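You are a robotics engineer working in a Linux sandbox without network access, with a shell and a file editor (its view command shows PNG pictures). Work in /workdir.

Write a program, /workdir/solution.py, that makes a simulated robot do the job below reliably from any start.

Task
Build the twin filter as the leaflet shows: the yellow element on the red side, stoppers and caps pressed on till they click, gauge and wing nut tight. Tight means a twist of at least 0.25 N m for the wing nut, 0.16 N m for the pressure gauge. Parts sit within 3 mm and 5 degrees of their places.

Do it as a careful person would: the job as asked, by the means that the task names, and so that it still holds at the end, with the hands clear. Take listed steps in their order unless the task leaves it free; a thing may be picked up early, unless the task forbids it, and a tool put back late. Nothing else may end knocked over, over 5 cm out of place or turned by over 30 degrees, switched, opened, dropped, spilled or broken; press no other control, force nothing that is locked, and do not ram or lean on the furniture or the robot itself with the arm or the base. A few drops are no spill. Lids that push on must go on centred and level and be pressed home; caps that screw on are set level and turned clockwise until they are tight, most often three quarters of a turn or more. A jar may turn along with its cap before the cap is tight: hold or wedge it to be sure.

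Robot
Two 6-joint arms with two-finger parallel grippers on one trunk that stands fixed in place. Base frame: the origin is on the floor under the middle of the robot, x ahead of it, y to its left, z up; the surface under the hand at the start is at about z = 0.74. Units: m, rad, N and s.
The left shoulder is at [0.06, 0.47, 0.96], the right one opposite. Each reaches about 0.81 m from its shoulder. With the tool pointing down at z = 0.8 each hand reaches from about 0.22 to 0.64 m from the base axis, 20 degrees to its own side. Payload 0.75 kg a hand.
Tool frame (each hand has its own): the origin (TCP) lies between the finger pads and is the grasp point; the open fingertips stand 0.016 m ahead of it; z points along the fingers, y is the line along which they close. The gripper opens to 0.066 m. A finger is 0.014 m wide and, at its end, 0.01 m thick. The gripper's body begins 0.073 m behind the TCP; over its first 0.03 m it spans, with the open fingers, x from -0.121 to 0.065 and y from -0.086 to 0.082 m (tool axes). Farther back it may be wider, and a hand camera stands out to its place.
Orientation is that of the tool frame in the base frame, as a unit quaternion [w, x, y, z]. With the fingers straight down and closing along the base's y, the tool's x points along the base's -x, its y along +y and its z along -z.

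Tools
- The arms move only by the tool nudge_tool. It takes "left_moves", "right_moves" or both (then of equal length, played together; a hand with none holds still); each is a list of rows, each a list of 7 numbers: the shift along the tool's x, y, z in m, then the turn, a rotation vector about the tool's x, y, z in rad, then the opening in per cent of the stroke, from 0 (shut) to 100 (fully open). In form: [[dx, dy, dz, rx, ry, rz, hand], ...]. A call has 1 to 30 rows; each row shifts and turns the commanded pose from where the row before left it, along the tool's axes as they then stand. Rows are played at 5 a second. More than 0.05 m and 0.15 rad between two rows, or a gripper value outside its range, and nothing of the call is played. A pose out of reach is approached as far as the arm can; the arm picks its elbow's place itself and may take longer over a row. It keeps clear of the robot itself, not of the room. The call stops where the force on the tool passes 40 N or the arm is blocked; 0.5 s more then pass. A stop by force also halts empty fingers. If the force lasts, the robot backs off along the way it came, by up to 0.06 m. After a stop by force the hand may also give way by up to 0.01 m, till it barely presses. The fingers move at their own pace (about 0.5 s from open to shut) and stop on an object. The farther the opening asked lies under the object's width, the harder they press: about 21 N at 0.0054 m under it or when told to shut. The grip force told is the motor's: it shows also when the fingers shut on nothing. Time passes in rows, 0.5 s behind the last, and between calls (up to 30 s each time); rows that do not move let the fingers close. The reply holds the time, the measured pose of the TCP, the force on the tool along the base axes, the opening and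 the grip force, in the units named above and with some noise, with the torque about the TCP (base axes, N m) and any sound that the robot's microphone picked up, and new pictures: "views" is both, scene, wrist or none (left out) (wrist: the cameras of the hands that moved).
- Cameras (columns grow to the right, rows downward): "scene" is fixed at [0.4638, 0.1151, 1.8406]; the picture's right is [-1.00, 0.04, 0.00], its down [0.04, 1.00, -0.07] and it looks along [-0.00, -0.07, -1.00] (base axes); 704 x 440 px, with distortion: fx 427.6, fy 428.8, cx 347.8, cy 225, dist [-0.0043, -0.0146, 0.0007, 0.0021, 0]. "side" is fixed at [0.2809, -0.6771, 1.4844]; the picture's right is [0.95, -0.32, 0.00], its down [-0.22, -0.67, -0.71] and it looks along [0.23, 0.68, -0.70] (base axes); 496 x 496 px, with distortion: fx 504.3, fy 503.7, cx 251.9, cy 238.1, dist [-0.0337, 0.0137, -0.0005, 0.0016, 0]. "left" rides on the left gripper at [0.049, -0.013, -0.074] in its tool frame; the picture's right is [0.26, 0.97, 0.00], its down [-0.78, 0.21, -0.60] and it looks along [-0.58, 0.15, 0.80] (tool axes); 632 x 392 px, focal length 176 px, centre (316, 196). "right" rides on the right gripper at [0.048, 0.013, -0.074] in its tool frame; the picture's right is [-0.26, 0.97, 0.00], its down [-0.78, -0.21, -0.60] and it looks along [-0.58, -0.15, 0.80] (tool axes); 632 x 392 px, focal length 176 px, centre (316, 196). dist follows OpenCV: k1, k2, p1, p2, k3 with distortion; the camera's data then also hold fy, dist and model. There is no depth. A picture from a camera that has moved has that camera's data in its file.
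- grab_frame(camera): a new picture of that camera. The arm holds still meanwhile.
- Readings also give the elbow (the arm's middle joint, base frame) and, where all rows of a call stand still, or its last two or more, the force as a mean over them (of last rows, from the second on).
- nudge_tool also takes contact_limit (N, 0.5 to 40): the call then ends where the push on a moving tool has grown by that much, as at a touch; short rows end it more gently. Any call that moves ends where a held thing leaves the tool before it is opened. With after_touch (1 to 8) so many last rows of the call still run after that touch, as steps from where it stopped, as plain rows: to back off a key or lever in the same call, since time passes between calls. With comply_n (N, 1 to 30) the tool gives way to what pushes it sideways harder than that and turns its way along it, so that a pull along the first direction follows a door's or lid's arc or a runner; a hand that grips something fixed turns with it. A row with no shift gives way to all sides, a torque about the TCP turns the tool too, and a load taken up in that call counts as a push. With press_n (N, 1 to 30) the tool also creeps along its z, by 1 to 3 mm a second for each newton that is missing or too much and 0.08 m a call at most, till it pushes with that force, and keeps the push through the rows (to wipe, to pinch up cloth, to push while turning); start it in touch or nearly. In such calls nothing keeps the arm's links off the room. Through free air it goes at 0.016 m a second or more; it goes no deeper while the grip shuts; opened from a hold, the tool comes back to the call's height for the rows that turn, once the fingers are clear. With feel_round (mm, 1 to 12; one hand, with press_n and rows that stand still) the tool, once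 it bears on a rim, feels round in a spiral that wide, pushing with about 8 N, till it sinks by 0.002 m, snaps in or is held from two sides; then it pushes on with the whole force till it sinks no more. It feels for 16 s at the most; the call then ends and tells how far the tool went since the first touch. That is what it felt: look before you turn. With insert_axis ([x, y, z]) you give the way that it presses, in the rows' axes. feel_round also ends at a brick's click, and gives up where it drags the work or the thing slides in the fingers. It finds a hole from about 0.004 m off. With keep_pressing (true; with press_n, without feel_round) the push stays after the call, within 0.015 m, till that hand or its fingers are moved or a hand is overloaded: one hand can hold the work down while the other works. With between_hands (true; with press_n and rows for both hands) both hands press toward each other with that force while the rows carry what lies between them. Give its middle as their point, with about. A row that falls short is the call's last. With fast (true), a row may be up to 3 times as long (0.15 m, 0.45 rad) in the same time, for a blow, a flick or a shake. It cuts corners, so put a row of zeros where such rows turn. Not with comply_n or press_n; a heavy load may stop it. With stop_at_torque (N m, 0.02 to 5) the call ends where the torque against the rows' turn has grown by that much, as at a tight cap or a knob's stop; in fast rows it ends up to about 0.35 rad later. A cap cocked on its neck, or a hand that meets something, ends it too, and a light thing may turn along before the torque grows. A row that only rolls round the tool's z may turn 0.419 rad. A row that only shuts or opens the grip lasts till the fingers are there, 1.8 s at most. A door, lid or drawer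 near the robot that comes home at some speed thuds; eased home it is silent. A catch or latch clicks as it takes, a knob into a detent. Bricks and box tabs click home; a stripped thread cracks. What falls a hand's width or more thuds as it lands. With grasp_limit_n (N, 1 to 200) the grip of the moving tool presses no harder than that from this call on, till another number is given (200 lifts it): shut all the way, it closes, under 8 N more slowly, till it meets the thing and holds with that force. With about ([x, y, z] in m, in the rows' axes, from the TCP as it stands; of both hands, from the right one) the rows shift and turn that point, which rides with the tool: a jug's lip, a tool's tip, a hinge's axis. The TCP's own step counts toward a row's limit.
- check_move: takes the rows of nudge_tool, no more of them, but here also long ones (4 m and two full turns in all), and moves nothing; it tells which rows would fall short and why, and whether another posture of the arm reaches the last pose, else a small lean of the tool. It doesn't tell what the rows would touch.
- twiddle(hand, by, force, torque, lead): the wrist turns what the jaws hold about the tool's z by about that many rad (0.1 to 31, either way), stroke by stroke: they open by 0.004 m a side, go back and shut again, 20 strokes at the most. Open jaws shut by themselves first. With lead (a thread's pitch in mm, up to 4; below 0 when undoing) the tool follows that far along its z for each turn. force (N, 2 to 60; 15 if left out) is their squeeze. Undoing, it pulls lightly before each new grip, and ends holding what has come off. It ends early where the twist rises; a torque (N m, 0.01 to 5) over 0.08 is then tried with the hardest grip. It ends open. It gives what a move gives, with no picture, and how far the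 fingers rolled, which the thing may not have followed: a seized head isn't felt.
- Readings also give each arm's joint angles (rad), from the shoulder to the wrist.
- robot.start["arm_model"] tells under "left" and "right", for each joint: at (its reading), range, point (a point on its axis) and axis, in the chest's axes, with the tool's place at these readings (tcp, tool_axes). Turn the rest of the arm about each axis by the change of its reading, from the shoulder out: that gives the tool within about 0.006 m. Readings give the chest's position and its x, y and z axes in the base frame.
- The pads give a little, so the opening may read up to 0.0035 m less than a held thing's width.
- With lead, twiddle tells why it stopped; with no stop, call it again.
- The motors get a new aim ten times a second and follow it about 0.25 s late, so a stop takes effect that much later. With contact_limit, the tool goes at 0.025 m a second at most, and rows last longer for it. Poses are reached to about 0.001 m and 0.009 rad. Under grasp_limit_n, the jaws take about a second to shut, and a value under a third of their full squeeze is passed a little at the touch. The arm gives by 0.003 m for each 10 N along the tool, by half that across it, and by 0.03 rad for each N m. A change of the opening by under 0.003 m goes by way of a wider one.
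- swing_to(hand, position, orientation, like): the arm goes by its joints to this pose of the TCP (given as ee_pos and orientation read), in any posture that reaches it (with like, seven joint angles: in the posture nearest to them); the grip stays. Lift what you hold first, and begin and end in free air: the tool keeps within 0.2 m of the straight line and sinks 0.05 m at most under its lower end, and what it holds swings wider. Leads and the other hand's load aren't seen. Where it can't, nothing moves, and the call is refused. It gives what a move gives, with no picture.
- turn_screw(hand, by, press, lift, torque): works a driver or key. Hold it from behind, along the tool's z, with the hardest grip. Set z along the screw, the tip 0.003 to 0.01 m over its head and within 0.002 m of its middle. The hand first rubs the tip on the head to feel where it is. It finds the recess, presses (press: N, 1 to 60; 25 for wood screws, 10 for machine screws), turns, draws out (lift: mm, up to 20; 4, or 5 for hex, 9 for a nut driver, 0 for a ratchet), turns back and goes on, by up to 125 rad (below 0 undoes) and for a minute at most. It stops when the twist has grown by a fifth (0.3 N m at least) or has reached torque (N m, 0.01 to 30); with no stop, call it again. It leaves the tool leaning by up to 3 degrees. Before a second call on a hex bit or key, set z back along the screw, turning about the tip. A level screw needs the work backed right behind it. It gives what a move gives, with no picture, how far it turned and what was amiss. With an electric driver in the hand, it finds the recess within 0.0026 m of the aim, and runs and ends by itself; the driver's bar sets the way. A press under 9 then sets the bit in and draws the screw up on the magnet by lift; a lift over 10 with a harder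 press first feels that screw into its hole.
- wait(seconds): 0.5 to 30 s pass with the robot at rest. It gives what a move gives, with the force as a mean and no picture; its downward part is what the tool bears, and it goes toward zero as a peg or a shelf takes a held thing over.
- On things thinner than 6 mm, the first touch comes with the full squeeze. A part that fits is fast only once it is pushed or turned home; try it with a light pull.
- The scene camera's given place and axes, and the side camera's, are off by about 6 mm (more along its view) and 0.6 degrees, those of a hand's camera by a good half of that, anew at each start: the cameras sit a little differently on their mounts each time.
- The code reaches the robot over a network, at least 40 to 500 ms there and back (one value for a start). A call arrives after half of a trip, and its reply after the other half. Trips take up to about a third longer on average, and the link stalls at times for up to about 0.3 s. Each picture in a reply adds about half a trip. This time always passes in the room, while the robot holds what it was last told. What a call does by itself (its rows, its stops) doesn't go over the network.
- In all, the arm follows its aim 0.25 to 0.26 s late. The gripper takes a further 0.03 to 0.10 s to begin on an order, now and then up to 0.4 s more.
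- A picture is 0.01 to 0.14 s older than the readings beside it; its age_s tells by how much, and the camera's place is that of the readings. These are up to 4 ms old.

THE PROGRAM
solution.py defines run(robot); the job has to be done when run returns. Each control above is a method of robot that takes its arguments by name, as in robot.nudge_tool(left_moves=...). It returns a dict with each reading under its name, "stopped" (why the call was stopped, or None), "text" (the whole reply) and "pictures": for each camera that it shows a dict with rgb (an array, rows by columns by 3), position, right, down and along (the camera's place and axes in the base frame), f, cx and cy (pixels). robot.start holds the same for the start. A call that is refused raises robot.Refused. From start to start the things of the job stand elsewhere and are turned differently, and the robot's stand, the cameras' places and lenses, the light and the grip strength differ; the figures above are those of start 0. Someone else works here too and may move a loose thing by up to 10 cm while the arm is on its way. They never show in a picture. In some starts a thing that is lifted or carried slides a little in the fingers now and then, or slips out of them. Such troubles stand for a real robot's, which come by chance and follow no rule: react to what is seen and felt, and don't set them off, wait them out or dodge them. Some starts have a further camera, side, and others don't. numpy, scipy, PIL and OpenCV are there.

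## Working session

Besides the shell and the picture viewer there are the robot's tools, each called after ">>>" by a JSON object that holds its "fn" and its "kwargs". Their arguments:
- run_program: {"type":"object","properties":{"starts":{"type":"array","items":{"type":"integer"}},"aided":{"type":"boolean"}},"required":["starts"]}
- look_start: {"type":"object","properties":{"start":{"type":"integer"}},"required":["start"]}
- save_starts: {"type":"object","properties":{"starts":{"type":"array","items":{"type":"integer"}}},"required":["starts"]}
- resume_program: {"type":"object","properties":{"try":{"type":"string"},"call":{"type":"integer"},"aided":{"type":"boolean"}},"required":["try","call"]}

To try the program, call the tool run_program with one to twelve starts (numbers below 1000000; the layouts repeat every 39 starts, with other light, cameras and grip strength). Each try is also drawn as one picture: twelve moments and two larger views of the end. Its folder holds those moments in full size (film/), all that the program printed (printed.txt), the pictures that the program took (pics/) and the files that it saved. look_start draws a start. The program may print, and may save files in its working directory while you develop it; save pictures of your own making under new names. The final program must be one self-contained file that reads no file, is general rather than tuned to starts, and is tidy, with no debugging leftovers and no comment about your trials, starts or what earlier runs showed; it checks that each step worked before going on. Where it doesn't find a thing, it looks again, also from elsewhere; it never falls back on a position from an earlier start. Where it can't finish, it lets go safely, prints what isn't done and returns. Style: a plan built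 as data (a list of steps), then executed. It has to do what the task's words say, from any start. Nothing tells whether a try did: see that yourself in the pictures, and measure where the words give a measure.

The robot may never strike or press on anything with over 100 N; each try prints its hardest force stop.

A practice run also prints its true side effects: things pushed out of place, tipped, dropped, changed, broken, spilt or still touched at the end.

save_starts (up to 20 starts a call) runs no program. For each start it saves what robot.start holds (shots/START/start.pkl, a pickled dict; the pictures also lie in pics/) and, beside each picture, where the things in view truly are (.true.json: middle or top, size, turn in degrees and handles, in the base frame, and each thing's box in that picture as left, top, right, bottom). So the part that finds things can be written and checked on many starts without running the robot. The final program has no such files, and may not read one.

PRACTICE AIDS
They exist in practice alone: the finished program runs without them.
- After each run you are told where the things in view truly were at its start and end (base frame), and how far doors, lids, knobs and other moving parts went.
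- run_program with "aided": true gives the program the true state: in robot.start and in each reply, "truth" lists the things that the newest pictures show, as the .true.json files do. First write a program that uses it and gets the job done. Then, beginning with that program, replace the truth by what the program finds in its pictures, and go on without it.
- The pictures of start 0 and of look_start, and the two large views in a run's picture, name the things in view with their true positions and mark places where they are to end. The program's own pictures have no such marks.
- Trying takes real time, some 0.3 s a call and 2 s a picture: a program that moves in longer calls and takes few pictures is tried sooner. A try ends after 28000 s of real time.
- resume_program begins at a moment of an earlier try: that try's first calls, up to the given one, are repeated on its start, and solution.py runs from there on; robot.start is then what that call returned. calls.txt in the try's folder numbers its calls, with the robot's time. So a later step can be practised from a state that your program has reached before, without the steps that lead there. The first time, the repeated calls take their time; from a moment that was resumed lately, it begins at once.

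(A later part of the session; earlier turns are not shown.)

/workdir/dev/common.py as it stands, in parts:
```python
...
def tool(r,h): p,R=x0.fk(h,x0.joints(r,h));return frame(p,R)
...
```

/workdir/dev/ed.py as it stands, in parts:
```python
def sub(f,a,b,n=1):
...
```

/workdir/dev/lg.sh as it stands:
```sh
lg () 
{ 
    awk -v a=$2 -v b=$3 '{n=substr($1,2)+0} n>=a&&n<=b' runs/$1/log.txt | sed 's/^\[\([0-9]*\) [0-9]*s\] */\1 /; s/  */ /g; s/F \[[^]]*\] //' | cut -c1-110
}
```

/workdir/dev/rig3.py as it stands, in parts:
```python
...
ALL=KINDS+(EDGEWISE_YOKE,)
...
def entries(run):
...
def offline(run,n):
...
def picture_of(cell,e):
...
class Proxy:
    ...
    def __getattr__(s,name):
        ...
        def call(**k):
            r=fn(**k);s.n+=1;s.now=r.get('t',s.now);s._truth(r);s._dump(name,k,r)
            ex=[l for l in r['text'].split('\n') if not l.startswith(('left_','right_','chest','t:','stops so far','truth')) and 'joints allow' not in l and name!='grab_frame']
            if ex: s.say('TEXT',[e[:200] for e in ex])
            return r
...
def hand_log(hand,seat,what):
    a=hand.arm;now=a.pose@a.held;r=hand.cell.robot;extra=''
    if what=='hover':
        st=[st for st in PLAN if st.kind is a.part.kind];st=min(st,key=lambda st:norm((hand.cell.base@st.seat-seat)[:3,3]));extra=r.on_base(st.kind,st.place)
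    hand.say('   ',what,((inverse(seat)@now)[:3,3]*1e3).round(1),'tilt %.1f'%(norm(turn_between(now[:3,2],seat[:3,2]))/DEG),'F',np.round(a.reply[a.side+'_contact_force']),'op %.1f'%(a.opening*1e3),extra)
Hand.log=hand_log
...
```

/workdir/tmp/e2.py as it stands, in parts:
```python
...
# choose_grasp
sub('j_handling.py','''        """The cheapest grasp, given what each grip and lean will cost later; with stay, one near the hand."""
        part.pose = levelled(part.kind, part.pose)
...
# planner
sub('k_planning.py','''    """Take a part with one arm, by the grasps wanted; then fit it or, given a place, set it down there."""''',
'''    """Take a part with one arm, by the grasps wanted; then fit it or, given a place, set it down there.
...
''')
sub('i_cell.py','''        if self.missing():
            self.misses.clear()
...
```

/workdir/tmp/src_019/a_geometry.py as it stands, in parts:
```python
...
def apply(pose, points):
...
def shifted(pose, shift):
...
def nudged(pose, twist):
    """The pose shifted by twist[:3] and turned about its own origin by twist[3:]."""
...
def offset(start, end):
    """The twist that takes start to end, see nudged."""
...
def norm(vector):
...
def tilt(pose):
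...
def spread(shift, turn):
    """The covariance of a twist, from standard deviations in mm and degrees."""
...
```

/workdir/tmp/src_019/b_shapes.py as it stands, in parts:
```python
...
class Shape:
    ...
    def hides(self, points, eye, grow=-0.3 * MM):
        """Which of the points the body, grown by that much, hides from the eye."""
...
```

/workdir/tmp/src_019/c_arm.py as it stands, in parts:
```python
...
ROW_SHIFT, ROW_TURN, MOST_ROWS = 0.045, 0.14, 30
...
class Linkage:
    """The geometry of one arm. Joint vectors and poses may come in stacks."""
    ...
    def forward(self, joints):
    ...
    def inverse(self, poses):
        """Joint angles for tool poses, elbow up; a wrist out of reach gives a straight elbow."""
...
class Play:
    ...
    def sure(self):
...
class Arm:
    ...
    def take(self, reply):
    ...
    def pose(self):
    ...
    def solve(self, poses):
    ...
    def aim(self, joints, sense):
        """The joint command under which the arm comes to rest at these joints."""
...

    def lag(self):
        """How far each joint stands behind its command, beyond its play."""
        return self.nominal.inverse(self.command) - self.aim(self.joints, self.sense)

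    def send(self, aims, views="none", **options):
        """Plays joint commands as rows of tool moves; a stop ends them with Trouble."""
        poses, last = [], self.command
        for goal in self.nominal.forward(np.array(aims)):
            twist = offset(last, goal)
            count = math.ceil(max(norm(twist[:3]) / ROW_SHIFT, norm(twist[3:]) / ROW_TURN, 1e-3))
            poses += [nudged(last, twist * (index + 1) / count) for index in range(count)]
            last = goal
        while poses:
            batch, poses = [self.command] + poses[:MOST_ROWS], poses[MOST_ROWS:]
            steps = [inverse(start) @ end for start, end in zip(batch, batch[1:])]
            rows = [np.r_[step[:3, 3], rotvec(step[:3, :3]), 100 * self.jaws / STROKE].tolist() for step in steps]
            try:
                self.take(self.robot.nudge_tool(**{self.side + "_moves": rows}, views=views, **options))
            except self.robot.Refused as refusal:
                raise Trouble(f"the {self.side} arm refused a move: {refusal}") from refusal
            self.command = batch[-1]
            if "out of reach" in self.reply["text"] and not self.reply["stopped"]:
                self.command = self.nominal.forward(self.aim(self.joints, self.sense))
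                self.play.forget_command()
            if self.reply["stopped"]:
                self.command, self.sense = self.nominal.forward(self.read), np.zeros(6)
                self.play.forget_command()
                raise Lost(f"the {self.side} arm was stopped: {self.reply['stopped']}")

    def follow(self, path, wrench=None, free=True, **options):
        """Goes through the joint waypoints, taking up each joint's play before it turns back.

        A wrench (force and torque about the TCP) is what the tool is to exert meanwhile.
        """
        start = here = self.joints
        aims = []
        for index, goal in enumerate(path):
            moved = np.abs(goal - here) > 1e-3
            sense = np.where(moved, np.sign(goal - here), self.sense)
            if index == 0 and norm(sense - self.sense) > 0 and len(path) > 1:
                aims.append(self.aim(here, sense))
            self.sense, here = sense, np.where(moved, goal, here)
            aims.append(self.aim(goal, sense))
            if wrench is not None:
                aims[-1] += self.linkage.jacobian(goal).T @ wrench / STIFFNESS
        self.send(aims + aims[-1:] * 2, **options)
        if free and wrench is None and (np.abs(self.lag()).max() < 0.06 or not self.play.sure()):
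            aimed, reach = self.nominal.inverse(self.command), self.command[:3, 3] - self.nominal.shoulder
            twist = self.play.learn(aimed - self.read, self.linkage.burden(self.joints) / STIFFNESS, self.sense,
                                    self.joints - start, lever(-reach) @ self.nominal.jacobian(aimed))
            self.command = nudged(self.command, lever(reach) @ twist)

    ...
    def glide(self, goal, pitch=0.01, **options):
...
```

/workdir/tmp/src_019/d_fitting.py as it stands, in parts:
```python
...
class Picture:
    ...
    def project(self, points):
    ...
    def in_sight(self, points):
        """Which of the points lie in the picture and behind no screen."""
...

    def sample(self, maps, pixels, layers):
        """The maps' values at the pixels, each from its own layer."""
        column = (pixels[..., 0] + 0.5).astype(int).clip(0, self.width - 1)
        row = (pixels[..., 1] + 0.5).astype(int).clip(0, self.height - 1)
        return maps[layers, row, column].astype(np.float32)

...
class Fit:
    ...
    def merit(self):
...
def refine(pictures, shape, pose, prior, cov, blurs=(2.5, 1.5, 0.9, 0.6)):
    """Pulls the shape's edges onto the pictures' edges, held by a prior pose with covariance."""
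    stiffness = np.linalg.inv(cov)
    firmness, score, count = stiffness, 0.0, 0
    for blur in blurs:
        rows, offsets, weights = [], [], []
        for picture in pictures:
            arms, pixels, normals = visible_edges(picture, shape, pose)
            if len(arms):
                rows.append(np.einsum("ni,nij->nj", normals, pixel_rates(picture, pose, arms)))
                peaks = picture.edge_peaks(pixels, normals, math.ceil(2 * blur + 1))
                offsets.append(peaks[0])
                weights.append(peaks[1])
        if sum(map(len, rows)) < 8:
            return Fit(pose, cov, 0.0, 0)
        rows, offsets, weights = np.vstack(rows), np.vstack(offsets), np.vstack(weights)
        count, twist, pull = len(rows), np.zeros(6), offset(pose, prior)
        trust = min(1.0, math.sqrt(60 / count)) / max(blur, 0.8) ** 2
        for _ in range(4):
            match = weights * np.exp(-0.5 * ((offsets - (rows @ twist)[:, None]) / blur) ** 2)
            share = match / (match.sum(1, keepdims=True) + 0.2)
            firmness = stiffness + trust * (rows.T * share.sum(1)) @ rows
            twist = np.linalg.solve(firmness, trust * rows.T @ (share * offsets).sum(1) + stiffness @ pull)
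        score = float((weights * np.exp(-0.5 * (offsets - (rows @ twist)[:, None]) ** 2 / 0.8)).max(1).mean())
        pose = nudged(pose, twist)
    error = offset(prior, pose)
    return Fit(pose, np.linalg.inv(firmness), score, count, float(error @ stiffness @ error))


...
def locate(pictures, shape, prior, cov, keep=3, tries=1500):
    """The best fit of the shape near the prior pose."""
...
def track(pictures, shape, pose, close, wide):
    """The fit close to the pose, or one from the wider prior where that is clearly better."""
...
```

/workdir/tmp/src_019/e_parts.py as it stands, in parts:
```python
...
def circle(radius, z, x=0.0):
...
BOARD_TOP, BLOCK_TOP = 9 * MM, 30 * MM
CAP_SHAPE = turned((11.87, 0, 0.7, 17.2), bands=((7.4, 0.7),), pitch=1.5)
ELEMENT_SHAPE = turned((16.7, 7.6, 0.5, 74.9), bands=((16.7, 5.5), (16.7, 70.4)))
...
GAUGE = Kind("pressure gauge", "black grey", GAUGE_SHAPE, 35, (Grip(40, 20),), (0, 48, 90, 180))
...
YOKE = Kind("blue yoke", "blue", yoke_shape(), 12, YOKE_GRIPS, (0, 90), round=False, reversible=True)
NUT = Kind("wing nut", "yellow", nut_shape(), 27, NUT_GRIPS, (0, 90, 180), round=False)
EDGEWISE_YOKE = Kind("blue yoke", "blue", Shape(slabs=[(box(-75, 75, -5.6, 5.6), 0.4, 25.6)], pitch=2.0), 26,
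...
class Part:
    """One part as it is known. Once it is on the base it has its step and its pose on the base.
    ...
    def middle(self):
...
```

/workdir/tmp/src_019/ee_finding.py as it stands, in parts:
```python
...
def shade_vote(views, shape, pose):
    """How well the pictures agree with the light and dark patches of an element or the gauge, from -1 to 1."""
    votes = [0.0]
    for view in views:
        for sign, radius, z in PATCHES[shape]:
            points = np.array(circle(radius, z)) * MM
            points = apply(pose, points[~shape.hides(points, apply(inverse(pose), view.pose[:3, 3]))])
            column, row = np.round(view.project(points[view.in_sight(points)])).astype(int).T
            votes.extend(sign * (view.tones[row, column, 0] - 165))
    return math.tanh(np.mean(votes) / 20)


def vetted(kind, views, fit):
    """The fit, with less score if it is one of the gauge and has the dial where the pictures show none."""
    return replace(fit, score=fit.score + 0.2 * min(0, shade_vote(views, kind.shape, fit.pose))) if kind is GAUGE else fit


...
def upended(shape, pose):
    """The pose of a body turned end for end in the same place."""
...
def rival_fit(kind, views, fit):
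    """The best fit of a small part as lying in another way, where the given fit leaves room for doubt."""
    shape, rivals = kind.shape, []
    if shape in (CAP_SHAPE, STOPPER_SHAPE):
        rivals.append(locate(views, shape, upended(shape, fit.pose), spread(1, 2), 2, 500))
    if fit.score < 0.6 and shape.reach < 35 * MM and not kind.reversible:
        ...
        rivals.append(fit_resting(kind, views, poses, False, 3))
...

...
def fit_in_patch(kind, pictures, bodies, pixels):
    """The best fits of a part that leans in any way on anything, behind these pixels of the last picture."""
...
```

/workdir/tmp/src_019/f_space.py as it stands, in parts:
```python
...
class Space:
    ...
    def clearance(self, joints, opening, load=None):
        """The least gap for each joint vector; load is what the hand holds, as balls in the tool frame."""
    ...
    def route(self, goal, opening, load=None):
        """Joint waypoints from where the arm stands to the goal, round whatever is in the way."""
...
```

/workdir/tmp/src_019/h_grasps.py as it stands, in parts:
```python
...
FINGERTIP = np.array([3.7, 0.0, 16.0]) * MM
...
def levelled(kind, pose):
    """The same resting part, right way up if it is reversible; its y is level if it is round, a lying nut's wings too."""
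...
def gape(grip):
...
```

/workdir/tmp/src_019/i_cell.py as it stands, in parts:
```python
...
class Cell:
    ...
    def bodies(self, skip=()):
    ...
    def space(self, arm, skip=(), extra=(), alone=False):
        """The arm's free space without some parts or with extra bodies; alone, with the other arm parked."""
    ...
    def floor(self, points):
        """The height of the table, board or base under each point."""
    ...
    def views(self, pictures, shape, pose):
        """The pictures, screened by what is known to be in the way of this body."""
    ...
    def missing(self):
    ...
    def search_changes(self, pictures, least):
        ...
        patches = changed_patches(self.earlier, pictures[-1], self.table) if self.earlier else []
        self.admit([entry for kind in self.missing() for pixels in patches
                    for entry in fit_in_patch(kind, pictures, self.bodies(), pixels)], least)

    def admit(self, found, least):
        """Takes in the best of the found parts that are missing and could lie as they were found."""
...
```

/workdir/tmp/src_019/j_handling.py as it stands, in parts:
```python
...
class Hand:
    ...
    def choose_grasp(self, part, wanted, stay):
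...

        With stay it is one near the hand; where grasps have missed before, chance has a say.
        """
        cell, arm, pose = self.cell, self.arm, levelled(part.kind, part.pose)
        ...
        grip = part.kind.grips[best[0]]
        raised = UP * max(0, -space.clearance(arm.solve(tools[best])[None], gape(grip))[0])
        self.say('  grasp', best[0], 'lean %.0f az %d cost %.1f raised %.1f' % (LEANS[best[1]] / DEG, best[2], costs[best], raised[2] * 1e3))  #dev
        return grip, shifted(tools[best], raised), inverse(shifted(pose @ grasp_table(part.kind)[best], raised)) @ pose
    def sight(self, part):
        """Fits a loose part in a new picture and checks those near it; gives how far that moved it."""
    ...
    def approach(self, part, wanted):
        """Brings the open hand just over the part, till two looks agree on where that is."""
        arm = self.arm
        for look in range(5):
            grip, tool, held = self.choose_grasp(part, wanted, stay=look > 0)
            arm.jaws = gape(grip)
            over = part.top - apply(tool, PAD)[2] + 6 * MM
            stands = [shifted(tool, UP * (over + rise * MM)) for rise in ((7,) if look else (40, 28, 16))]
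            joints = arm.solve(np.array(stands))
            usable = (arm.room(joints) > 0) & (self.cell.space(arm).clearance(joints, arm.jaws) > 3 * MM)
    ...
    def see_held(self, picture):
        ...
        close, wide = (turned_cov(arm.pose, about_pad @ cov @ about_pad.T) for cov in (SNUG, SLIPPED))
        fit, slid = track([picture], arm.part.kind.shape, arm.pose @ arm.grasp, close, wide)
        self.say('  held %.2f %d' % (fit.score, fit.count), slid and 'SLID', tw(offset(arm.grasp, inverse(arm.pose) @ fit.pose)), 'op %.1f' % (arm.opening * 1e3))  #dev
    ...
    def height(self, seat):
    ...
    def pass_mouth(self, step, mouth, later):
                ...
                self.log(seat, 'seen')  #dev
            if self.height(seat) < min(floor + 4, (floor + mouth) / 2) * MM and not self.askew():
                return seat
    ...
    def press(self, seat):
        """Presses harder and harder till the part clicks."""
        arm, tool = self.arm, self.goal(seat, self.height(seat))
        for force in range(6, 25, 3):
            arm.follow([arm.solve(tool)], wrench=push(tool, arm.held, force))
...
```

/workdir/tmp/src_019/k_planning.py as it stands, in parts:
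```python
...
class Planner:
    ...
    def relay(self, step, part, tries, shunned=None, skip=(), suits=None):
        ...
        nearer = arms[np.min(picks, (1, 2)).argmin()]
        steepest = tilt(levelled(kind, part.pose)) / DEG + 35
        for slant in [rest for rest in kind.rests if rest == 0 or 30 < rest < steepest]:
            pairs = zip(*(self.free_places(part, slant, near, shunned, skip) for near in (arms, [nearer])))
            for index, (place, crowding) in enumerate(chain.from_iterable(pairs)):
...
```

```bash
cd /workdir; cat tmp/a11.py; cat > tmp/a13.py <<'E'
import sys,glob,re; sys.path[:0]=['/workdir/dev','/workdir/src']
from rig3 import *
import os
rows=[]
for d in sorted(glob.glob('/workdir/runs/01[689]_*')):
    run=os.path.basename(d)
    if not os.path.exists(d+'/log.txt'): continue
    want={}
    lines=open(d+'/log.txt').read().splitlines();name=''
    for l in lines:
        if ' MOVE ' in l: name=l.split('|')[1].split('cost')[0]
        m=re.match(r'\[(\d+) .*at grasp (\S+) \[(.*?)\]',l)
        if m:
            v=np.array(m[3].split(),float)
            if v[2]<-1.9: want[int(m[1])]=(name,m[2],v)
    if not want: continue
    hist=[]
    for e in entries(run):
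        if e['ctx'] and e['call']=='nudge_tool':
            side='left' if 'left_moves' in e['args'] else 'right'
            x=e['ctx'][side];q=np.array(e['reply'][side+'_joint angles'])[[0,1,3,4,5,6]]*np.array([-1,1,1,-1,1,-1] if side=='left' else [1,1,1,1,1,1])
            hist.append((Linkage(x['root']).forward(q+x['off'])[:3,3]*1e3,x['sense']))
        if e['n'] in want:
            name,sink,v=want[e['n']]
            print(run,e['n'],name[:22],sink,'z',[round(h[0][2]-hist[-1][0][2]+v[2],1) for h in hist[-4:]],'xy',v[:2],''.join('-0+'[int(s)+1] for s in hist[-2][1]),''.join('-0+'[int(s)+1] for s in hist[-1][1]))
E
python tmp/a13.py | sed 's/np.float64//g' | cut -c1-150
```

```text
import re,glob,collections,numpy as np
out=[];G=[]
for f in sorted(glob.glob('runs/01[689]*/log.txt')):
    L=open(f).read().split('\n');kind=''
    for i,l in enumerate(L):
        if 'MOVE' in l: kind=l.split('|')[1].split('cost')[0].split()[-1]
        if 'heard: snap' in l:
            m=re.search(r'\]\s+(F \d+|to -?\d+).*F \[(.*?)\]',L[i+1])
            if m: out.append((kind,m[1],float(m[2].split()[2])))
        m=re.search(r'at grasp (\S+) \[(.*?)\]',l)
        if m: G.append((kind,float(m[1]),*map(float,m[2].split()[:3])))
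for k in('cap','stopper'):
    c=collections.defaultdict(list)
    for o in out:
        if o[0]==k: c[o[1]].append(o[2])
    print(k,{a:(len(b),round(np.mean(b))) for a,b in sorted(c.items())})
for k in sorted({g[0] for g in G}):
    a=np.array([g[1:] for g in G if g[0]==k]);print(k,len(a),'z pct',np.percentile(a[:,3],[0,2,10,50,90,98,100]).round(1),'xy',np.percentile(np.hypot(a[:,1],a[:,2]),[50,90,99]).round(1))
a=np.array([g[1:] for g in G])
for s in np.unique(a[:,0]): print(s,(a[:,0]==s).sum(),np.percentile(a[a[:,0]==s,3],[0,10,50,90,100]).round(1))
018_start107 194  right pressure gauge  1.5 z [(0.3), (1.1), (1.1), (-5.5)] xy [-1.5 -3.7] --+--+ -++--+
018_start107 733  left polished tube  0 z [(29.3), (26.3), (1.3), (-2.6)] xy [-0.5 -0.1] ++++-- ++--+-
018_start107 783  right polished tube  3 z [(1.5), (1.5), (1.6), (-4.5)] xy [1.3 0.5] +-++-- ++++--
018_start40 96  left pressure gauge  0 z [(2.5), (2.5), (2.2), (-2.0)] xy [0.4 0.7] +-+--+ +++--+
018_start40 743  right tube lid  0 z [(27.7), (22.4), (1.2), (-2.9)] xy [-1.5  0.6] -++--+ -+++--
018_start40 828  left wing nut  1.5 z [(16.6), (2.0), (1.6), (-2.8)] xy [ 0.3 -0.1] --++-- -+++--
018_start40 861  left wing nut  1.5 z [(2.8), (2.7), (1.2), (-2.5)] xy [-0.6  0.7] -+++-- -++--+
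018_start40 975  left wing nut  1.5 z [(3.2), (-0.1), (0.8), (-2.1)] xy [ 0.1 -0.4] --++-+ ++++-+
018_start42 142  right pressure gauge  1.5 z [(0.6), (-0.0), (1.4), (-2.4)] xy [-1.2  0.3] -+---+ -++--+
018_start42 162  right pressure gauge  1.5 z [(2.6), (1.7), (1.6), (-2.5)] xy [-1.6 -0.1] ++-+-+ +++--+
018_start42 262  right pressure gauge  1.5 z [(2.7), (2.1), (1.4), (-2.7)] xy [-0.8 -0.7] ++---+ -+++++
018_start42 585  left green stopper  1.5 z [(12.2), (2.7), (1.4), (-2.2)] xy [-0.1  0.7] +++--+ +++--+
018_start42 703  right polished tube  0 z [(28.8), (24.6), (2.0), (-3.3)] xy [-0.7 -0.6] ++---+ --+--+
018_start42 927  right wing nut  1.5 z [(2.9), (2.8), (1.9), (-2.5)] xy [-0.6 -0.7] +-++-+ -+++-+
018_start42 939  right wing nut  0 z [(3.9), (3.9), (-0.4), (-4.1)] xy [-0.5 -1.8] -++++- -+++--
018_start42 977  right wing nut  0 z [(2.1), (2.1), (2.7), (-2.9)] xy [-0.7 -1.5] +-+--- ++++-+
018_start42 990  right wing nut  0 z [(3.9), (3.9), (1.3), (-2.5)] xy [ 0.2 -0.5] -+-++- -+++--
018_start42 1028  right wing nut  1.5 z [(2.5), (2.3), (1.6), (-2.4)] xy [-0.1 -0.5] +-+--+ +++--+
018_start42 1069  right wing nut  0 z [(0.9), (1.6), (2.4), (-3.9)] xy [ 0.1 -0.5] -+-++- -+++--
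018_start42 1274  right wing nut  1.5 z [(3.5), (3.3), (2.7), (-2.9)] xy [-0.1 -0.2] +-++-+ ++++-+
018_start43 235  right pressure gauge  0 z [(4.0), (4.5), (2.5), (-3.3)] xy [-1.5 -2.5] --++-- -+++--
018_start43 287  right pressure gauge  1.5 z [(1.8), (2.6), (0.9), (-2.6)] xy [-0.4 -1.7] -+---+ -++--+
018_start43 463  right pressure gauge  1.5 z [(2.4), (2.7), (0.9), (-2.9)] xy [-0.1 -0.9] 0+---- 0++---
018_start43 1161  right wing nut  0 z [(2.1), (1.5), (3.1), (-3.9)] xy [-0.7  0.3] +----+ +++--+
018_start43 1177  right wing nut  0 z [(2.6), (4.2), (1.3), (-2.8)] xy [ 0.3 -0.7] -+--+- -+++-+
018_start43 1346  right wing nut  0 z [(1.9), (1.7), (2.6), (-2.4)] xy [-0.9 -0.6] +---+- +++---
018_start45 144  left pressure gauge  1.5 z [(32.8), (0.8), (1.4), (-3.8)] xy [-0.3 -0.6] --+--+ -++--+
018_start49 829  left wing nut  0 z [(11.3), (11.3), (-1.9), (-5.7)] xy [ 0.8 -0.7] +++--+ ++-+--
018_start49 909  left wing nut  0 z [(3.8), (3.8), (0.8), (-5.2)] xy [-0.4  0.6] -+++-- -++++-
018_start49 926  left wing nut  1.5 z [(3.5), (3.1), (1.3), (-2.3)] xy [ 0.1 -0.3] +-++-- +-+++-
018_start50 850  right tube lid  0 z [(24.8), (25.6), (2.4), (-2.2)] xy [-0.8 -0.2] -+++-- -+-+--
018_start50 963  right wing nut  1.5 z [(25.1), (2.8), (1.2), (-2.9)] xy [-0.8 -0.1] ++-+-- ++++--
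018_start50 995  right wing nut  0 z [(1.7), (2.4), (2.2), (-2.2)] xy [-0.9 -1.2] -+-++- -++---
018_start50 1034  right wing nut  1.5 z [(2.0), (1.8), (1.4), (-3.0)] xy [-0.7 -1. ] +-+--+ +++--+
018_start50 1046  right wing nut  0 z [(1.6), (1.6), (2.5), (-2.4)] xy [ 0.4 -0.3] --++-- -++---
018_start50 1146  right wing nut  0 z [(1.0), (1.0), (2.7), (-2.5)] xy [-0.9 -0.6] --++-- -++---
018_start50 1297  right wing nut  0 z [(17.5), (17.5), (-14.1), (-16.1)] xy [-3.9 -1. ] --++-- ---++-
018_start50 1357  right wing nut  0 z [(-0.0), (-0.0), (0.3), (-2.0)] xy [ 1.6 -0.3] -+-++- ++---+
018_start53 601  left green stopper  0 z [(13.9), (12.4), (3.5), (-2.1)] xy [-0.6 -0. ] -+---- -++--+
018_start53 633  right polished tube  1.5 z [(26.6), (0.8), (1.6), (-3.3)] xy [-1.  -0.1] ++--++ +++---
018_start53 779  right tube lid  1.5 z [(22.9), (0.9), (1.1), (-3.6)] xy [-1.1  2.7] --++-- -+++--
018_start53 902  right wing nut  1.5 z [(4.3), (4.5), (2.4), (-2.7)] xy [ 0.2 -1.4] -+---- +++--+
018_start53 1002  right wing nut  1.5 z [(2.7), (3.3), (2.1), (-3.6)] xy [-1.2 -1.3] ++-+++ +++---
018_start78 118  right pressure gauge  0 z [(1.6), (1.6), (1.4), (-2.4)] xy [-1.5 -0.5] ++---+ -++--+
018_start78 139  right pressure gauge  1.5 z [(0.9), (1.5), (1.4), (-4.8)] xy [-1.9 -0.5] -+-+-+ -+++-+
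018_start78 201  right pressure gauge  3 z [(2.4), (2.4), (2.4), (-2.5)] xy [-0.6 -0.2] --++-- -+++--
018_start78 241  right pressure gauge  0 z [(1.9), (2.5), (0.9), (-4.3)] xy [-2.3 -1.4] +-+--+ -++---
018_start78 325  left red port cap  1.5 z [(15.6), (0.1), (1.2), (-3.5)] xy [-1.  -0.1] +-++-+ -+++--
018_start78 1169  right wing nut  0 z [(3.3), (3.9), (4.5), (-2.4)] xy [-0.4  0.1] +-+--- -+++-+
018_start78 1218  right wing nut  0 z [(4.7), (4.7), (-2.5), (-2.4)] xy [-0.9 -0.3] ++++-+ ++-+++
018_start78 1263  right wing nut  0 z [(3.1), (3.4), (1.9), (-3.4)] xy [-0.1  0.7] +++-++ +++--+
018_start78 1315  right wing nut  0 z [(3.8), (4.4), (2.8), (-2.0)] xy [-0.2  0.8] +++-+- -+++-+
019_start17 97  right red port cap  3 z [(-2.5), (6.3), (2.1), (-4.0)] xy [-0.5 -0.6] +-+--+ +++-++
019_start17 242  right blue port cap  1.5 z [(14.8), (1.3), (0.9), (-4.8)] xy [-1.7 -0.2] ++++-- +++-++
019_start20 799  left yellow filter el 1.5 z [(26.0), (3.8), (1.6), (-4.6)] xy [-2.2  0.6] -+-+-+ -+++-+
019_start21 747  left polished tube  0 z [(38.8), (34.6), (2.6), (-2.5)] xy [-0.5  0.8] +++--+ -++--+
019_start22 116  left polished tube  1.5 z [(26.8), (1.8), (1.9), (-2.8)] xy [-0.8 -1. ] ++--+- +++---
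019_start22 677  left green stopper  1.5 z [(12.8), (3.3), (1.2), (-2.1)] xy [-2.   0.1] -+++-+ ++++--
019_start22 820  right polished tube  0 z [(30.6), (25.0), (1.4), (-3.9)] xy [-1.8 -0.6] ++++-- +++---
019_start25 141  right blue port cap  1.5 z [(14.3), (1.3), (1.4), (-3.0)] xy [-0.3  0.1] ++--+- +++---
019_start25 256  right seal ring  1.5 z [(26.9), (0.9), (1.1), (-2.6)] xy [ 0.2 -0.2] ++-+-- -+++--
019_start26 669  right tube lid  1.5 z [(22.3), (1.9), (1.1), (-2.1)] xy [-0.2  0.9] ++---+ ++--++
019_start28 129  right pressure gauge  1.5 z [(17.5), (1.6), (1.3), (-3.0)] xy [ 0.  -0.9] -+--+- -++--+
019_start28 191  right red port cap  1.5 z [(14.2), (2.2), (0.8), (-3.8)] xy [-1.9  1. ] ++---+ +++--+
```

```bash
cd /workdir; grep -n "SHORT" runs/019_start25/log.txt | head -12; grep -c SHORT runs/01[689]*/log.txt | grep -v ':0'; cat tmp/a3.py
```

```text
540:[525 1211s]   SHORT [ -2.3 -14.6  10.8  -0.2  -0.6  -0.8] True
541:[526 1212s]   SHORT [ -1.7 -14.3  10.8  -0.5  -0.6  -0.9] True
542:[527 1213s]   SHORT [ -1.7 -13.8  10.2  -0.5  -0.5  -0.8] True
543:[528 1214s]   SHORT [ -1.8 -14.   10.2  -0.5  -0.5  -0.8] True
545:[532 1220s]   SHORT [ -0.  -13.8   9.7  -0.5  -0.6  -1. ] True
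546:[533 1222s]   SHORT [  0.1 -13.7   9.7  -0.6  -0.6  -0.9] True
547:[534 1223s]   SHORT [ -0.3 -13.5   9.7  -0.5  -0.5  -0.9] True
548:[535 1224s]   SHORT [ -0.3 -13.5   9.7  -0.5  -0.5  -0.9] True
550:[539 1230s]   SHORT [ -3.2 -13.   14.5  -1.   -1.4  -1.3] True
551:[540 1231s]   SHORT [ -2.5 -13.3  14.   -1.1  -1.5  -1.3] True
552:[541 1232s]   SHORT [ -2.5 -13.3  14.   -1.1  -1.5  -1.3] True
553:[542 1234s]   SHORT [ -2.8 -13.2  13.4  -1.   -1.4  -1.3] True
runs/019_start25/log.txt:32
import sys; sys.path[:0]=['/workdir/dev']
from rig3 import *
np.set_printoptions(precision=3)
run=sys.argv[1];a0,a1=map(int,sys.argv[2:4]);side=sys.argv[4]
job,e=offline(run,a0);c=job.cell;a=c.arms[SIDES.index(side)]
for e in entries(run):
    if e['n']>a1: break
    if e['n']>=a0 and side+'_opening' in e['reply']:
        a.take(e['reply']);sp=c.space(a,[a.part] if a.part else [])
        b=hand_balls(side,round(a.opening/MM));w=apply(a.pose,b[:,:3]);g=gap_to(c.bodies([a.part]),w)-b[:,3]
        print(e['n'],a.read,'room %.3f'%a.room(a.joints),'clear %.1f'%(sp.clearance(a.joints[None],a.opening)[0]*1e3),(b[g.argmin()]*1e3).round(),'%.1f'%(g.min()*1e3),e['reply'][side+'_ft_torque'])
print(e['reply'].keys()) if len(sys.argv)>5 else 0
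```

```bash
cd /workdir; cat > tmp/a14.py <<'E'
import sys; sys.path[:0]=['/workdir/dev','/workdir/src']
from rig3 import *
np.set_printoptions(precision=3)
run=sys.argv[1];a0,a1=map(int,sys.argv[2:4]);side=sys.argv[4]
job,e=offline(run,a0);c=job.cell;a=c.arms[SIDES.index(side)];prev=None
for e in entries(run):
    if e['n']>a1+1: break
    if prev is not None:
        d=e['ctx'][side];a.command,a.sense=d['cmd'],d['sense'];a.play.terms=d['play'][0];a.take(prev['reply'])
        print(prev['n'],len(prev['args'][side+'_moves']),'lag',a.lag(),'sense',a.sense.astype(int),'F',np.round(prev['reply'][side+'_contact_force']),[l[:90] for l in prev['reply']['text'].split('\n') if not l.startswith(('left_','right_','chest','t:','stops so far','truth'))])
        prev=None
    if e['n']>=a0 and side+'_moves' in e['args']: prev=e
E
cd dev; python ../tmp/a14.py 019_start25 516 528 right | cut -c1-230; source lg.sh; cd ..; lg 019_start25 510 526
```

```text
516 7 lag [ 0.004 -0.048  0.005 -0.001 -0.004  0.001] sense [-1  1 -1 -1  1  1] F [-1. -0. -5.] ["right joints allow a turn about the tool's z of: [1.571, -4.363]"]
517 20 lag [-0.003  0.005 -0.005 -0.     0.011  0.001] sense [-1  1 -1  1 -1 -1] F [-10.   3.   2.] ["right joints allow a turn about the tool's z of: [1.745, -4.189]"]
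518 5 lag [-0.001  0.006 -0.008  0.001 -0.002  0.   ] sense [-1  1 -1  1  1 -1] F [-8.  3.  4.] ["right joints allow a turn about the tool's z of: [1.92, -4.189]"]
519 3 lag [-0.003  0.004 -0.004 -0.001  0.01   0.002] sense [ 1  1 -1 -1 -1  1] F [-9.  3.  5.] ["right joints allow a turn about the tool's z of: [1.92, -4.189]"]
520 3 lag [ 0.001  0.009 -0.002 -0.004 -0.001  0.006] sense [ 1  1 -1 -1 -1 -1] F [-11.   1.   9.] ["right joints allow a turn about the tool's z of: [1.92, -4.189]"]
521 3 lag [ 0.004  0.036 -0.007 -0.002 -0.01  -0.004] sense [0 0 0 0 0 0] F [-9. -1. 12.] ["right joints allow a turn about the tool's z of: [1.92, -4.189]"]
522 3 lag [-0.     0.004  0.002 -0.015 -0.003 -0.   ] sense [0 0 0 0 0 0] F [-1.  1.  3.] ["right joints allow a turn about the tool's z of: [1.92, -4.189]"]
523 3 lag [-0.     0.025 -0.003 -0.01  -0.006 -0.002] sense [ 0 -1  1 -1  1  1] F [-0.  0.  2.] ["right joints allow a turn about the tool's z of: [1.92, -4.189]"]
524 5 lag [ 0.002 -0.001  0.014 -0.001  0.004  0.006] sense [-1 -1 -1 -1  1 -1] F [ 8. -2. -7.] ["right joints allow a turn about the tool's z of: [1.92, -4.189]"]
525 20 lag [-0.083  0.    -0.048  0.007  0.016 -0.067] sense [-1  1 -1  1  1 -1] F [ 2. -0. -4.] ["right joints allow a turn about the tool's z of: [2.967, -2.967]"]
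526 3 lag [-0.073  0.02  -0.048  0.002  0.014 -0.057] sense [-1  1 -1  1  1 -1] F [-2.  2. -4.] ["right joints allow a turn about the tool's z of: [2.967, -2.967]"]
527 3 lag [-0.071  0.02  -0.046  0.002  0.014 -0.057] sense [-1  1 -1  1  1 -1] F [-2.  0. -4.] ["right joints allow a turn about the tool's z of: [2.967, -2.967]"]
528 3 lag [-0.071  0.02  -0.046  0.001  0.014 -0.057] sense [-1  1 -1  1  1 -1] F [-2.  2. -3.] ["right joints allow a turn about the tool's z of: [2.967, -2.967]"]
510 to 1 [-1. 0.1 7.1] tilt 0.4 op 52.0 
511 held 0.56 204 False [-0.6 -0.1 -1.1 -0.1 -0.8 -0. ] op 52.0
511 seen [-0.7 0.2 6.9] tilt 0.4 op 52.0 
511 STUCK
513 DRAW OUT
514 TROUBLE the seal ring does not go on
519 to 5 [0.2 0.2 6.1] tilt 0.3 op 52.0 
520 to 2 [-0.9 0.9 6.2] tilt 0.4 op 52.0 
521 to -1 [-1. 1.1 6.2] tilt 0.4 op 52.0 
525 SHORT [ -2.3 -14.6 10.8 -0.2 -0.6 -0.8] True
526 SHORT [ -1.7 -14.3 10.8 -0.5 -0.6 -0.9] True
```

```bash
cd /workdir; cat dev/ed.py; cat > tmp/e1.py <<'E'
import sys; sys.path[:0]=['/workdir/dev']
from ed import sub
sub('c_arm.py','''        poses, last = [], self.command
        for goal in self.nominal.forward(np.array(aims)):
            twist = offset(last, goal)
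            count = math.ceil(max(norm(twist[:3]) / ROW_SHIFT, norm(twist[3:]) / ROW_TURN, 1e-3))
            poses += [nudged(last, twist * (index + 1) / count) for index in range(count)]
            last = goal
        while poses:
            batch, poses = [self.command] + poses[:MOST_ROWS], poses[MOST_ROWS:]
''','''        goals = list(self.nominal.forward(np.array(aims)))
        while goals:
            batch = [self.command]
            while goals and len(batch) <= MOST_ROWS:
                twist = offset(batch[-1], goals[0])
                count = math.ceil(max(norm(twist[:3]) / ROW_SHIFT, norm(twist[3:]) / ROW_TURN))
                batch.append(nudged(batch[-1], twist / count) if count > 1 else goals.pop(0))
''')
sub('c_arm.py','''    def lag(self):
        """How far each joint stands behind its command, beyond its play."""
        return self.nominal.inverse(self.command) - self.aim(self.joints, self.sense)
''','''    def held_back(self):
        """Whether the tool stands much farther behind its command than the joints' play explains."""
        lag = offset(self.nominal.forward(self.aim(self.joints, self.sense)), self.command)
        return norm(lag[:3]) > 0.03 or norm(lag[3:]) > 4 * DEG
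''')
sub('c_arm.py','''        if free and wrench is None and (np.abs(self.lag()).max() < 0.06 or not self.play.sure()):''',
'''        if free and wrench is None and not (self.held_back() and self.play.sure()):''')
sub('i_cell.py','''        for _ in range(4):
            arm.follow(space.route(joints, max(arm.opening, arm.jaws), load))
            miss = offset(arm.pose, arm.linkage.forward(joints))
            if norm(miss[:3]) < 15 * MM and''','''        for allowed in (15, 15, 20, 25):
            arm.follow(space.route(joints, max(arm.opening, arm.jaws), load))
            miss = offset(arm.pose, arm.linkage.forward(joints))
            if norm(miss[:3]) < allowed * MM and''')
sub('j_handling.py','''        arm, tool = self.arm, self.goal(seat, self.height(seat))
        for force in range(6, 25, 3):''','''        arm, tool = self.arm, self.goal(seat, -2.5 * MM)
        for force in range(3, 22, 3):''')
sub('j_handling.py','''        arm = self.arm
        for sink, allowed in ((-2, -math.inf), (0, 0.8), (1.5, 0.8), (3, 2), (5, 3), (7, 4)):
            arm.glide(shifted(tool, -UP * sink * MM), free=False)
            short = (arm.pose[2, 3] - tool[2, 3]) / MM
            if short < allowed or (arm.strained and sink >= 0):
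                break
''','''        arm, tips = self.arm, apply(tool, FINGERTIP)[None]
        near = 0.8 if tips[0, 2] - self.cell.floor(tips)[0] < 3.5 * MM else 2
        for sink, allowed in ((-2, 0), (0, near), (1.5, near), (3, 2), (5, 3), (7, 4)):
            arm.glide(shifted(tool, -UP * sink * MM), free=False)
            short = (arm.pose[2, 3] - tool[2, 3]) / MM
            if short < allowed or (arm.strained and sink >= 0):
                break
        for rise in (-0.5, 0.5):
            if arm.pose[2, 3] < tool[2, 3] - 2.3 * MM:
                arm.glide(shifted(tool, UP * rise * MM), free=False)
''')
sub('j_handling.py','''min(floor + 4, (floor + mouth) / 2) * MM''','''min(floor + 4 + attempt * sways, (floor + mouth) / 2) * MM''')
sub('j_handling.py','''        raised = UP * max(0, -space.clearance(arm.solve(tools[best])[None], gape(grip))[0])
''','''        gap = space.clearance(arm.solve(tools[best])[None], gape(grip))[0]
        raised = UP * (max(-4 * MM, 0.8 * MM - gap) if part.kind is NUT and abs(pose[2, 2]) < 0.7 else max(0, -gap))
''')
sub('j_handling.py','''        With stay it is one near the hand; where grasps have missed before, chance has a say.
''','''        With stay it is one near the hand; where grasps have missed before, chance has a say. A lying
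        nut is taken as low as can be, since its wings may touch the table.
''')
sub('j_handling.py','''        fit, slid = track([picture]''','''        axis = (arm.pose @ arm.grasp)[:3, 2]
        wide[3:, 3:] += np.outer(axis, axis) * (8 * DEG) ** 2 * (arm.part.kind is NUT)
        fit, slid = track([picture]''')
sub('e_parts.py','NUT_GRIPS, (0, 90, 180), round=False)','NUT_GRIPS, (0, 90, 114, 180), round=False)')
sub('e_parts.py','bands=((7.4, 0.7),), pitch=1.5)','bands=((8.3, 0.7),), pitch=1.5)')
sub('k_planning.py','''        steepest = tilt(levelled(kind, part.pose)) / DEG + 35
        for slant in [rest for rest in kind.rests if rest == 0 or 30 < rest < steepest]:
''','''        as_it_lies = tilt(levelled(kind, part.pose)) / DEG
        for slant in [rest for rest in kind.rests if rest == 0 or 30 < rest < as_it_lies + 35] + [as_it_lies] * (as_it_lies > 10):
''')
sub('ee_finding.py','''def vetted(kind, views, fit):
    """The fit, with less score if it is one of the gauge and has the dial where the pictures show none."""
    return replace(fit, score=fit.score + 0.2 * min(0, shade_vote(views, kind.shape, fit.pose))) if kind is GAUGE else fit
''','''def bore_vote(views, pose):
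    """Whether the pictures show a cap's dark bore at the end where this pose has it, from -1 to 1."""
    votes, weights = [0.0], [0.5]
    for view in views:
        for sign, z in ((1, 0.7), (-1, 17.2)):
            way = apply(inverse(pose), view.pose[:3, 3]) - UP * z * MM
            size = -sign * way[2] / (way @ way) * 8.3 * MM * view.focal[0]
            rim, bore = (tones_at(view, apply(pose, np.array(circle(radius, z)) * MM)) for radius in (10.1, 4.5))
            if size > 2.5 and min(len(rim), len(bore)) > 7:
                votes.append(sign * math.tanh((np.median(rim) - np.median(bore) - 13) / 8))
                weights.append(size - 2.5)
    return np.average(votes, weights=weights)


def vetted(kind, views, fit):
    """The fit, with less score if it has the gauge's dial or a cap's bore where the pictures show none."""
    vote = shade_vote(views, kind.shape, fit.pose) if kind is GAUGE else bore_vote(views, fit.pose) if kind.shape is CAP_SHAPE else 0
    return replace(fit, score=fit.score + 0.2 * min(0, vote))
''')
sub('ee_finding.py','''            points = apply(pose, points[~shape.hides(points, apply(inverse(pose), view.pose[:3, 3]))])
            column, row = np.round(view.project(points[view.in_sight(points)])).astype(int).T
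            votes.extend(sign * (view.tones[row, column, 0] - 165))
''','''            points = apply(pose, points[~shape.hides(points, apply(inverse(pose), view.pose[:3, 3]))])
            votes.extend(sign * (view.brightness(points) - 165))
''')
sub('ee_finding.py','tones_at(view, apply(pose, np.array(circle(radius, z)) * MM))','view.brightness(apply(pose, np.array(circle(radius, z)) * MM))')
sub('d_fitting.py','''    def sample(self, maps, pixels, layers):''','''    def brightness(self, points):
        """How bright the picture is at those of the points that are in sight."""
        column, row = np.round(self.project(points[self.in_sight(points)])).astype(int).T
        return self.tones[row, column, 0]

    def sample(self, maps, pixels, layers):''')
sub('ee_finding.py','''        rivals.append(locate(views, shape, upended(shape, fit.pose), spread(1, 2), 2, 500))''',
'''        rivals.append(vetted(kind, views, locate(views, shape, upended(shape, fit.pose), spread(1, 2), 2, 500)))''')
sub('i_cell.py','''        self.admit([entry for kind in self.missing() for pixels in patches
                    for entry in fit_in_patch(kind, pictures, self.bodies(), pixels)], least)
''','''        found = [entry for kind in self.missing() for pixels in patches
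                 for entry in fit_in_patch(kind, pictures, self.bodies(), pixels)]
        self.admit([(merit, part) for merit, part in found if part.kind in self.handled
                    or self.floor(part.middle[None])[0] < TABLE + BLOCK_TOP - MM], least)
''')
E
python tmp/e1.py; grep -n "lag()" src/*.py dev/*.py | head; cat tmp/a10.py
```

```text
def sub(f,a,b,n=1):
    p='/workdir/src/'+f;s=open(p).read();assert s.count(a)>=1,(f,a);assert n!=1 or s.count(a)==1,(f,a,s.count(a));open(p,'w').write(s.replace(a,b))
dev/probe1.py:71:        w=np.linalg.solve(arm.linkage.jacobian(arm.joints).T,arm.lag()*STIFFNESS)
dev/probe1.py:72:        s.say('   ',what,'at',s.where(arm,seat).round(1),'lag',(arm.lag()*1e3).round(),'w',w[:3].round(),w[3:].round(2),'op %.1f'%(arm.opening*1e3),rel_truth(s.cell,step.kind,step.place))
dev/probe3.py:5:    s.say('   ',what,'at',np.r_[P[:3,3]*1e3,tilt(P)/DEG].round(1),'lag',(arm.lag()*1e3).round().astype(int),rel_truth(s.cell,st.kind,st.place))
dev/probe3.py:18:        c.hi+=arm.lag()[5]>.025
dev/probe3.py:19:        if c.hi>7 or arm.lag()[5]>.16 or any('crack' in h for h in arm.heard): return i*5,True
dev/probe6.py:9:    finally: arm.robot.say('     G',tw(offset(goal,arm.pose))[:3],'F',np.round(arm.reply[arm.side+'_contact_force']),'lag',(arm.lag()*1e3).round(),'z %.1f'%(arm.pose[2,3]*1e3))
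"""redo first stock takings, compare with what the run found"""
import sys,re; sys.path[:0]=['/workdir/dev']
from stock import *
for run in sys.argv[1:]:
    job,R,_,t=redo(run,0);old=[]
    for l in open(f'/workdir/runs/{run}/log.txt'):
        if 'STOCK' in l: break
        m=re.search(r'found (.*) (\d\.\d\d) \[(.*?)\] tilt (\d+)',l)
        if m: old.append((m[1],np.array(m[3].split(),float),int(m[4])))
    diff=[o for o in R.out if not any(n==o[0] and norm(p-o[2])<4 and abs(ti-int(o[3][5:]))<8 for n,p,ti in old)]
    print(run,'%.0fs'%t,len(old),len(R.out),[k.name for k in job.cell.missing()],diff,[x for x in old if any(d[0]==x[0] for d in diff)],flush=True)
```

```bash
cd /workdir; cat dev/stock.py; grep -n "cap" runs/019_start17/log.txt runs/019_start20/log.txt | grep -v "^.*skip" | sed 's/runs.019_//; s/log.txt:[0-9]*://' | cut -c1-140 | head -60
```

```text
"""python dev/stock.py run[:k] ... : redo the k-th stock taking offline"""
from rig3 import *
def stocks(run):
    G=[];cur=[]
    for e in entries(run):
        if e['tag'] in('overview','scene2') and e['reply'].get('pictures'):
            cur.append(e)
            if e['tag']=='scene2': G.append(cur);cur=[]
    return G
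class Rec(Quiet):
    def __init__(s,start,truth,tb): s.start=start;s.truth=truth;s.tb=tb;s.out=[]
    near_truth=Proxy.near_truth
    def found(s,merit,part,take,least):
        if take: s.out.append((part.kind.name,'%.2f'%merit,(part.middle*1e3).round().tolist(),'tilt %.0f'%(tilt(part.pose)/DEG),s.near_truth(part)))
def redo(run,k=0):
    E=stocks(run)[k];truth=E[-1]['reply'].get('truth') or [];tb=next((t for t in truth if t['name']=='filter base'),None)
    R=Rec(next(entries(run))['reply'],truth,tb);job=Job(R);R.cell=job.cell;restore(job.cell,run,E[-1]['n'])
    pics=[picture_of(job.cell,e) for e in E];t=time.process_time();job.cell.sort_out(pics);return job,R,pics,time.process_time()-t
if __name__=='__main__':
    for a in sys.argv[1:]:
        run,_,k=a.partition(':');job,R,_,t=redo(run,int(k or 0))
        print(a,'%.0fs'%t,'missing',[k.name for k in job.cell.missing()],'least %s'%min([o[1] for o in R.out]+['9']))
        for o in R.out:
            if 'WRONG' in o[-1] or 'yoke' in o[0] or k: print('   ',*o)
start17/[59 204s]   found blue port cap 1.31 [ 721. -178.  748.] tilt 1 true-est [ 0. -1.  0.] tilt 0
start17/[59 204s]   found red port cap 1.16 [ 566. -175.  749.] tilt 0 true-est [ 1.  0. -0.] tilt 0
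start17/[88 300s] MOVE press the red cap on the red port | right red port cap cost 2.2  cpu 59
start17/[136 383s] TROUBLE the red port cap does not click
start17/[149 413s] MOVE press the red cap on the red port | right red port cap cost 2.1  cpu 68
start17/[151 420s] TROUBLE the red port cap is not where it was
start17/[168 470s]   found red port cap 1.30 [ 673. -456.  751.] tilt 2 true-est [ 1. -1. -2.] tilt 0
start17/[168 470s] MOVE press the red cap on the red port | right red port cap cost 2.1  cpu 81
start17/[231 583s] DONE press the red cap on the red port true [0.  0.2 0.5] tilt 0 ([0.365, 0.044], -87.0)
start17/[234 594s] MOVE press the blue cap on the blue port | right blue port cap cost 4.3  cpu 91
start17/[247 624s] DROP go blue port cap [532. -93. 805.]
start17/[269 677s]   found blue port cap 1.17 [ 571. -101.  749.] tilt 2 true-est [ 1. -1.  0.] tilt 180
start17/[269 677s] MOVE press the blue cap on the blue port | right blue port cap cost 1.6  cpu 105
start17/[445 952s] TROUBLE the blue port cap does not go on
start17/[458 978s] MOVE press the blue cap on the blue port | right blue port cap cost 1.0  cpu 135
start17/[607 1205s] TROUBLE the blue port cap does not go on
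start17/[620 1232s] MOVE press the blue cap on the blue port | right blue port cap cost 0.7  cpu 163
start17/[772 1462s] TROUBLE the blue port cap does not go on
start17/[785 1489s] MOVE press the blue cap on the blue port | right blue port cap cost 0.7  cpu 189
start17/[799 1517s] DROP go blue port cap [ 450. -145.  824.]
start17/[821 1575s]   found blue port cap 1.10 [228. 844. 750.] tilt 63 true-est [ 187. -914.    7.] tilt 0 WRONG
start17/[821 1575s] MOVE press the blue cap on the blue port | left blue port cap cost 1.6  cpu 222
start17/[823 1610s] TROUBLE the blue port cap is not where it was
start17/[842 1672s]   found blue port cap 0.97 [414. -68. 755.] tilt 4 true-est [ 1. -1.  1.] tilt 0
start17/[842 1672s] MOVE press the blue cap on the blue port | right blue port cap cost 1.0  cpu 253
start17/[872 1751s] DONE press the blue cap on the blue port true [-0.8 -1.3  0.5] tilt 0 ([0.365, 0.043], -87.0)
start20/[59 183s]   found blue port cap 1.32 [212. -76. 751.] tilt 1 true-est [ 0. -1. -2.] tilt 0
start20/[59 183s]   found red port cap 1.28 [234.  23. 750.] tilt 1 true-est [-1. -0. -1.] tilt 0
start20/[93 265s] MOVE press the red cap on the red port | left red port cap cost 0.8  cpu 52
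start20/[124 317s] DONE press the red cap on the red port true [-0.9  1.3  0.5] tilt 0 ([0.354, 0.142], 93.0)
start20/[127 325s] MOVE press the blue cap on the blue port | left blue port cap cost 1.8  cpu 57
start20/[146 359s] DROP go blue port cap [294. -45. 845.]
start20/[169 417s]   found blue port cap 1.03 [343.   9. 749.] tilt 9 true-est [-1.  0.  4.] tilt 154
start20/[169 417s] MOVE press the blue cap on the blue port | left blue port cap cost 1.4  cpu 72
start20/[312 608s] TROUBLE the blue port cap does not go on
start20/[326 636s] MOVE press the blue cap on the blue port | left blue port cap cost 1.2  cpu 98
start20/[474 828s] TROUBLE the blue port cap does not go on
start20/[487 852s] MOVE press the blue cap on the blue port | left blue port cap cost 1.1  cpu 123
start20/[497 869s] DROP lift blue port cap [626. 544. 759.]
start20/[521 935s]   found blue port cap 1.13 [631. 547. 749.] tilt 2 true-est [-1. -2.  0.] tilt 180
start20/[521 935s] MOVE press the blue cap on the blue port | left blue port cap cost 1.2  cpu 136
start20/[533 964s] DROP go blue port cap [593. 502. 795.]
start20/[555 1018s]   found blue port cap 1.39 [574. 534. 749.] tilt 1 true-est [-0. -1. -0.] tilt 0
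start20/[555 1018s] MOVE press the blue cap on the blue port | left blue port cap cost 0.8  cpu 150
start20/[567 1047s] DROP go blue port cap [587. 455. 855.]
start20/[592 1115s]   found blue port cap 1.09 [646. 415. 752.] tilt 90 true-est [ 0. -0.  0.] tilt 88
start20/[592 1115s] MOVE press the blue cap on the blue port | left blue port cap cost 4.6 ('to', array([596., 541.])) cpu 177
start20/[613 1171s] DONE press the blue cap on the blue port true [ 294.4 -234.1  -29.5] tilt 88 ([0.353, 0.142], 93.0)
start20/[615 1176s] MOVE press the blue cap on the blue port | left blue port cap cost 2.4  cpu 179
start20/[645 1222s] DONE press the blue cap on the blue port true [ 0.2 -0.4  0.5] tilt 0 ([0.353, 0.142], 93.0)
```

```bash
cd /workdir; cat > tmp/a15.py <<'E'
import sys,glob,re,os; sys.path[:0]=['/workdir/dev','/workdir/src']
from rig3 import *
for d in sorted(glob.glob('/workdir/runs/01[89]_*')):
    run=os.path.basename(d);want={};name=''
    for l in open(d+'/log.txt'):
        if ' MOVE ' in l: name=l.split('|')[1].split('cost')[0].strip().split(' ',1)[1]
        m=re.match(r'\[(\d+) .*  sight',l)
        if m and 'cap' in name: want[int(m[1])]=name
    job,e=offline(run,min(want));c=job.cell;out=[]
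    for e in entries(run):
        if e['n']>max(want): break
        if e['n'] in want:
            x=e['ctx'];c.base=x['base'];c.parts=[Part(ALL[k],P,cov,None if s is None else PLAN[s],*r) for k,P,cov,s,*r in x['parts']]
            p=next(p for p in c.parts if p.kind.name==want[e['n']]);pic=picture_of(c,e);sh=p.kind.shape;v=c.views([pic],sh,p.pose)
            close=p.cov + spread((1.2, 1.2, 0.3), (0.2, 0.2, 0.1));fit,_=track(v,sh,p.pose,close,close+spread((4,4,2),(5,5,.1)))
            fit=vetted(p.kind,v,fit);r=rival_fit(p.kind,v,fit)
            out.append('%d:%.1f%s'%(e['n'],bore_vote(v,fit.pose),'!R' if r.merit()>1.15*fit.merit()+.3 else '')+('(t%.0f)'%(tilt(fit.pose)/DEG) if tilt(fit.pose)>.3 else '')+('LOW' if fit.score<.35 else ''))
    t=np.argwhere(c.table)
    print(run,' '.join(out),'table',(SPOTS[tuple(t.min(0))][:2]*1e3).round(),(SPOTS[tuple(t.max(0))][:2]*1e3).round(),flush=True)
E
cd dev; python ../tmp/a15.py 2>&1 | cut -c1-330; python stock.py 019_start17:2 019_start20:1 019_start20:2
```

```text
018_start107 357:0.8 359:0.8 407:0.9 409:0.9 table [ 248. -700.] [816. 700.]
018_start40 278:0.9 280:0.9 315:0.9 317:0.9 table [ 192. -544.] [816. 716.]
018_start42 309:0.9 311:0.9 340:0.8 342:0.9 table [ 288. -720.] [816. 648.]
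018_start43 573:0.9 575:0.8 605:0.9 607:0.9 table [ 196. -720.] [816. 648.]
Traceback (most recent call last):
  File "/workdir/dev/../tmp/a15.py", line 9, in <module>
    job,e=offline(run,min(want));c=job.cell;out=[]
                      ~~~^^^^^^
ValueError: min() iterable argument is empty
019_start17:2 7s missing [] least 1.17
    blue port cap 1.17 [572.0, -101.0, 749.0] tilt 178 true-est [ 1. -1.  0.] tilt 180
019_start20:1 7s missing [] least 1.03
    blue port cap 1.03 [343.0, 9.0, 749.0] tilt 9 true-est [-1.  0.  4.] tilt 154
019_start20:2 6s missing [] least 1.14
    blue port cap 1.14 [631.0, 547.0, 749.0] tilt 178 true-est [-1. -2.  0.] tilt 180
```

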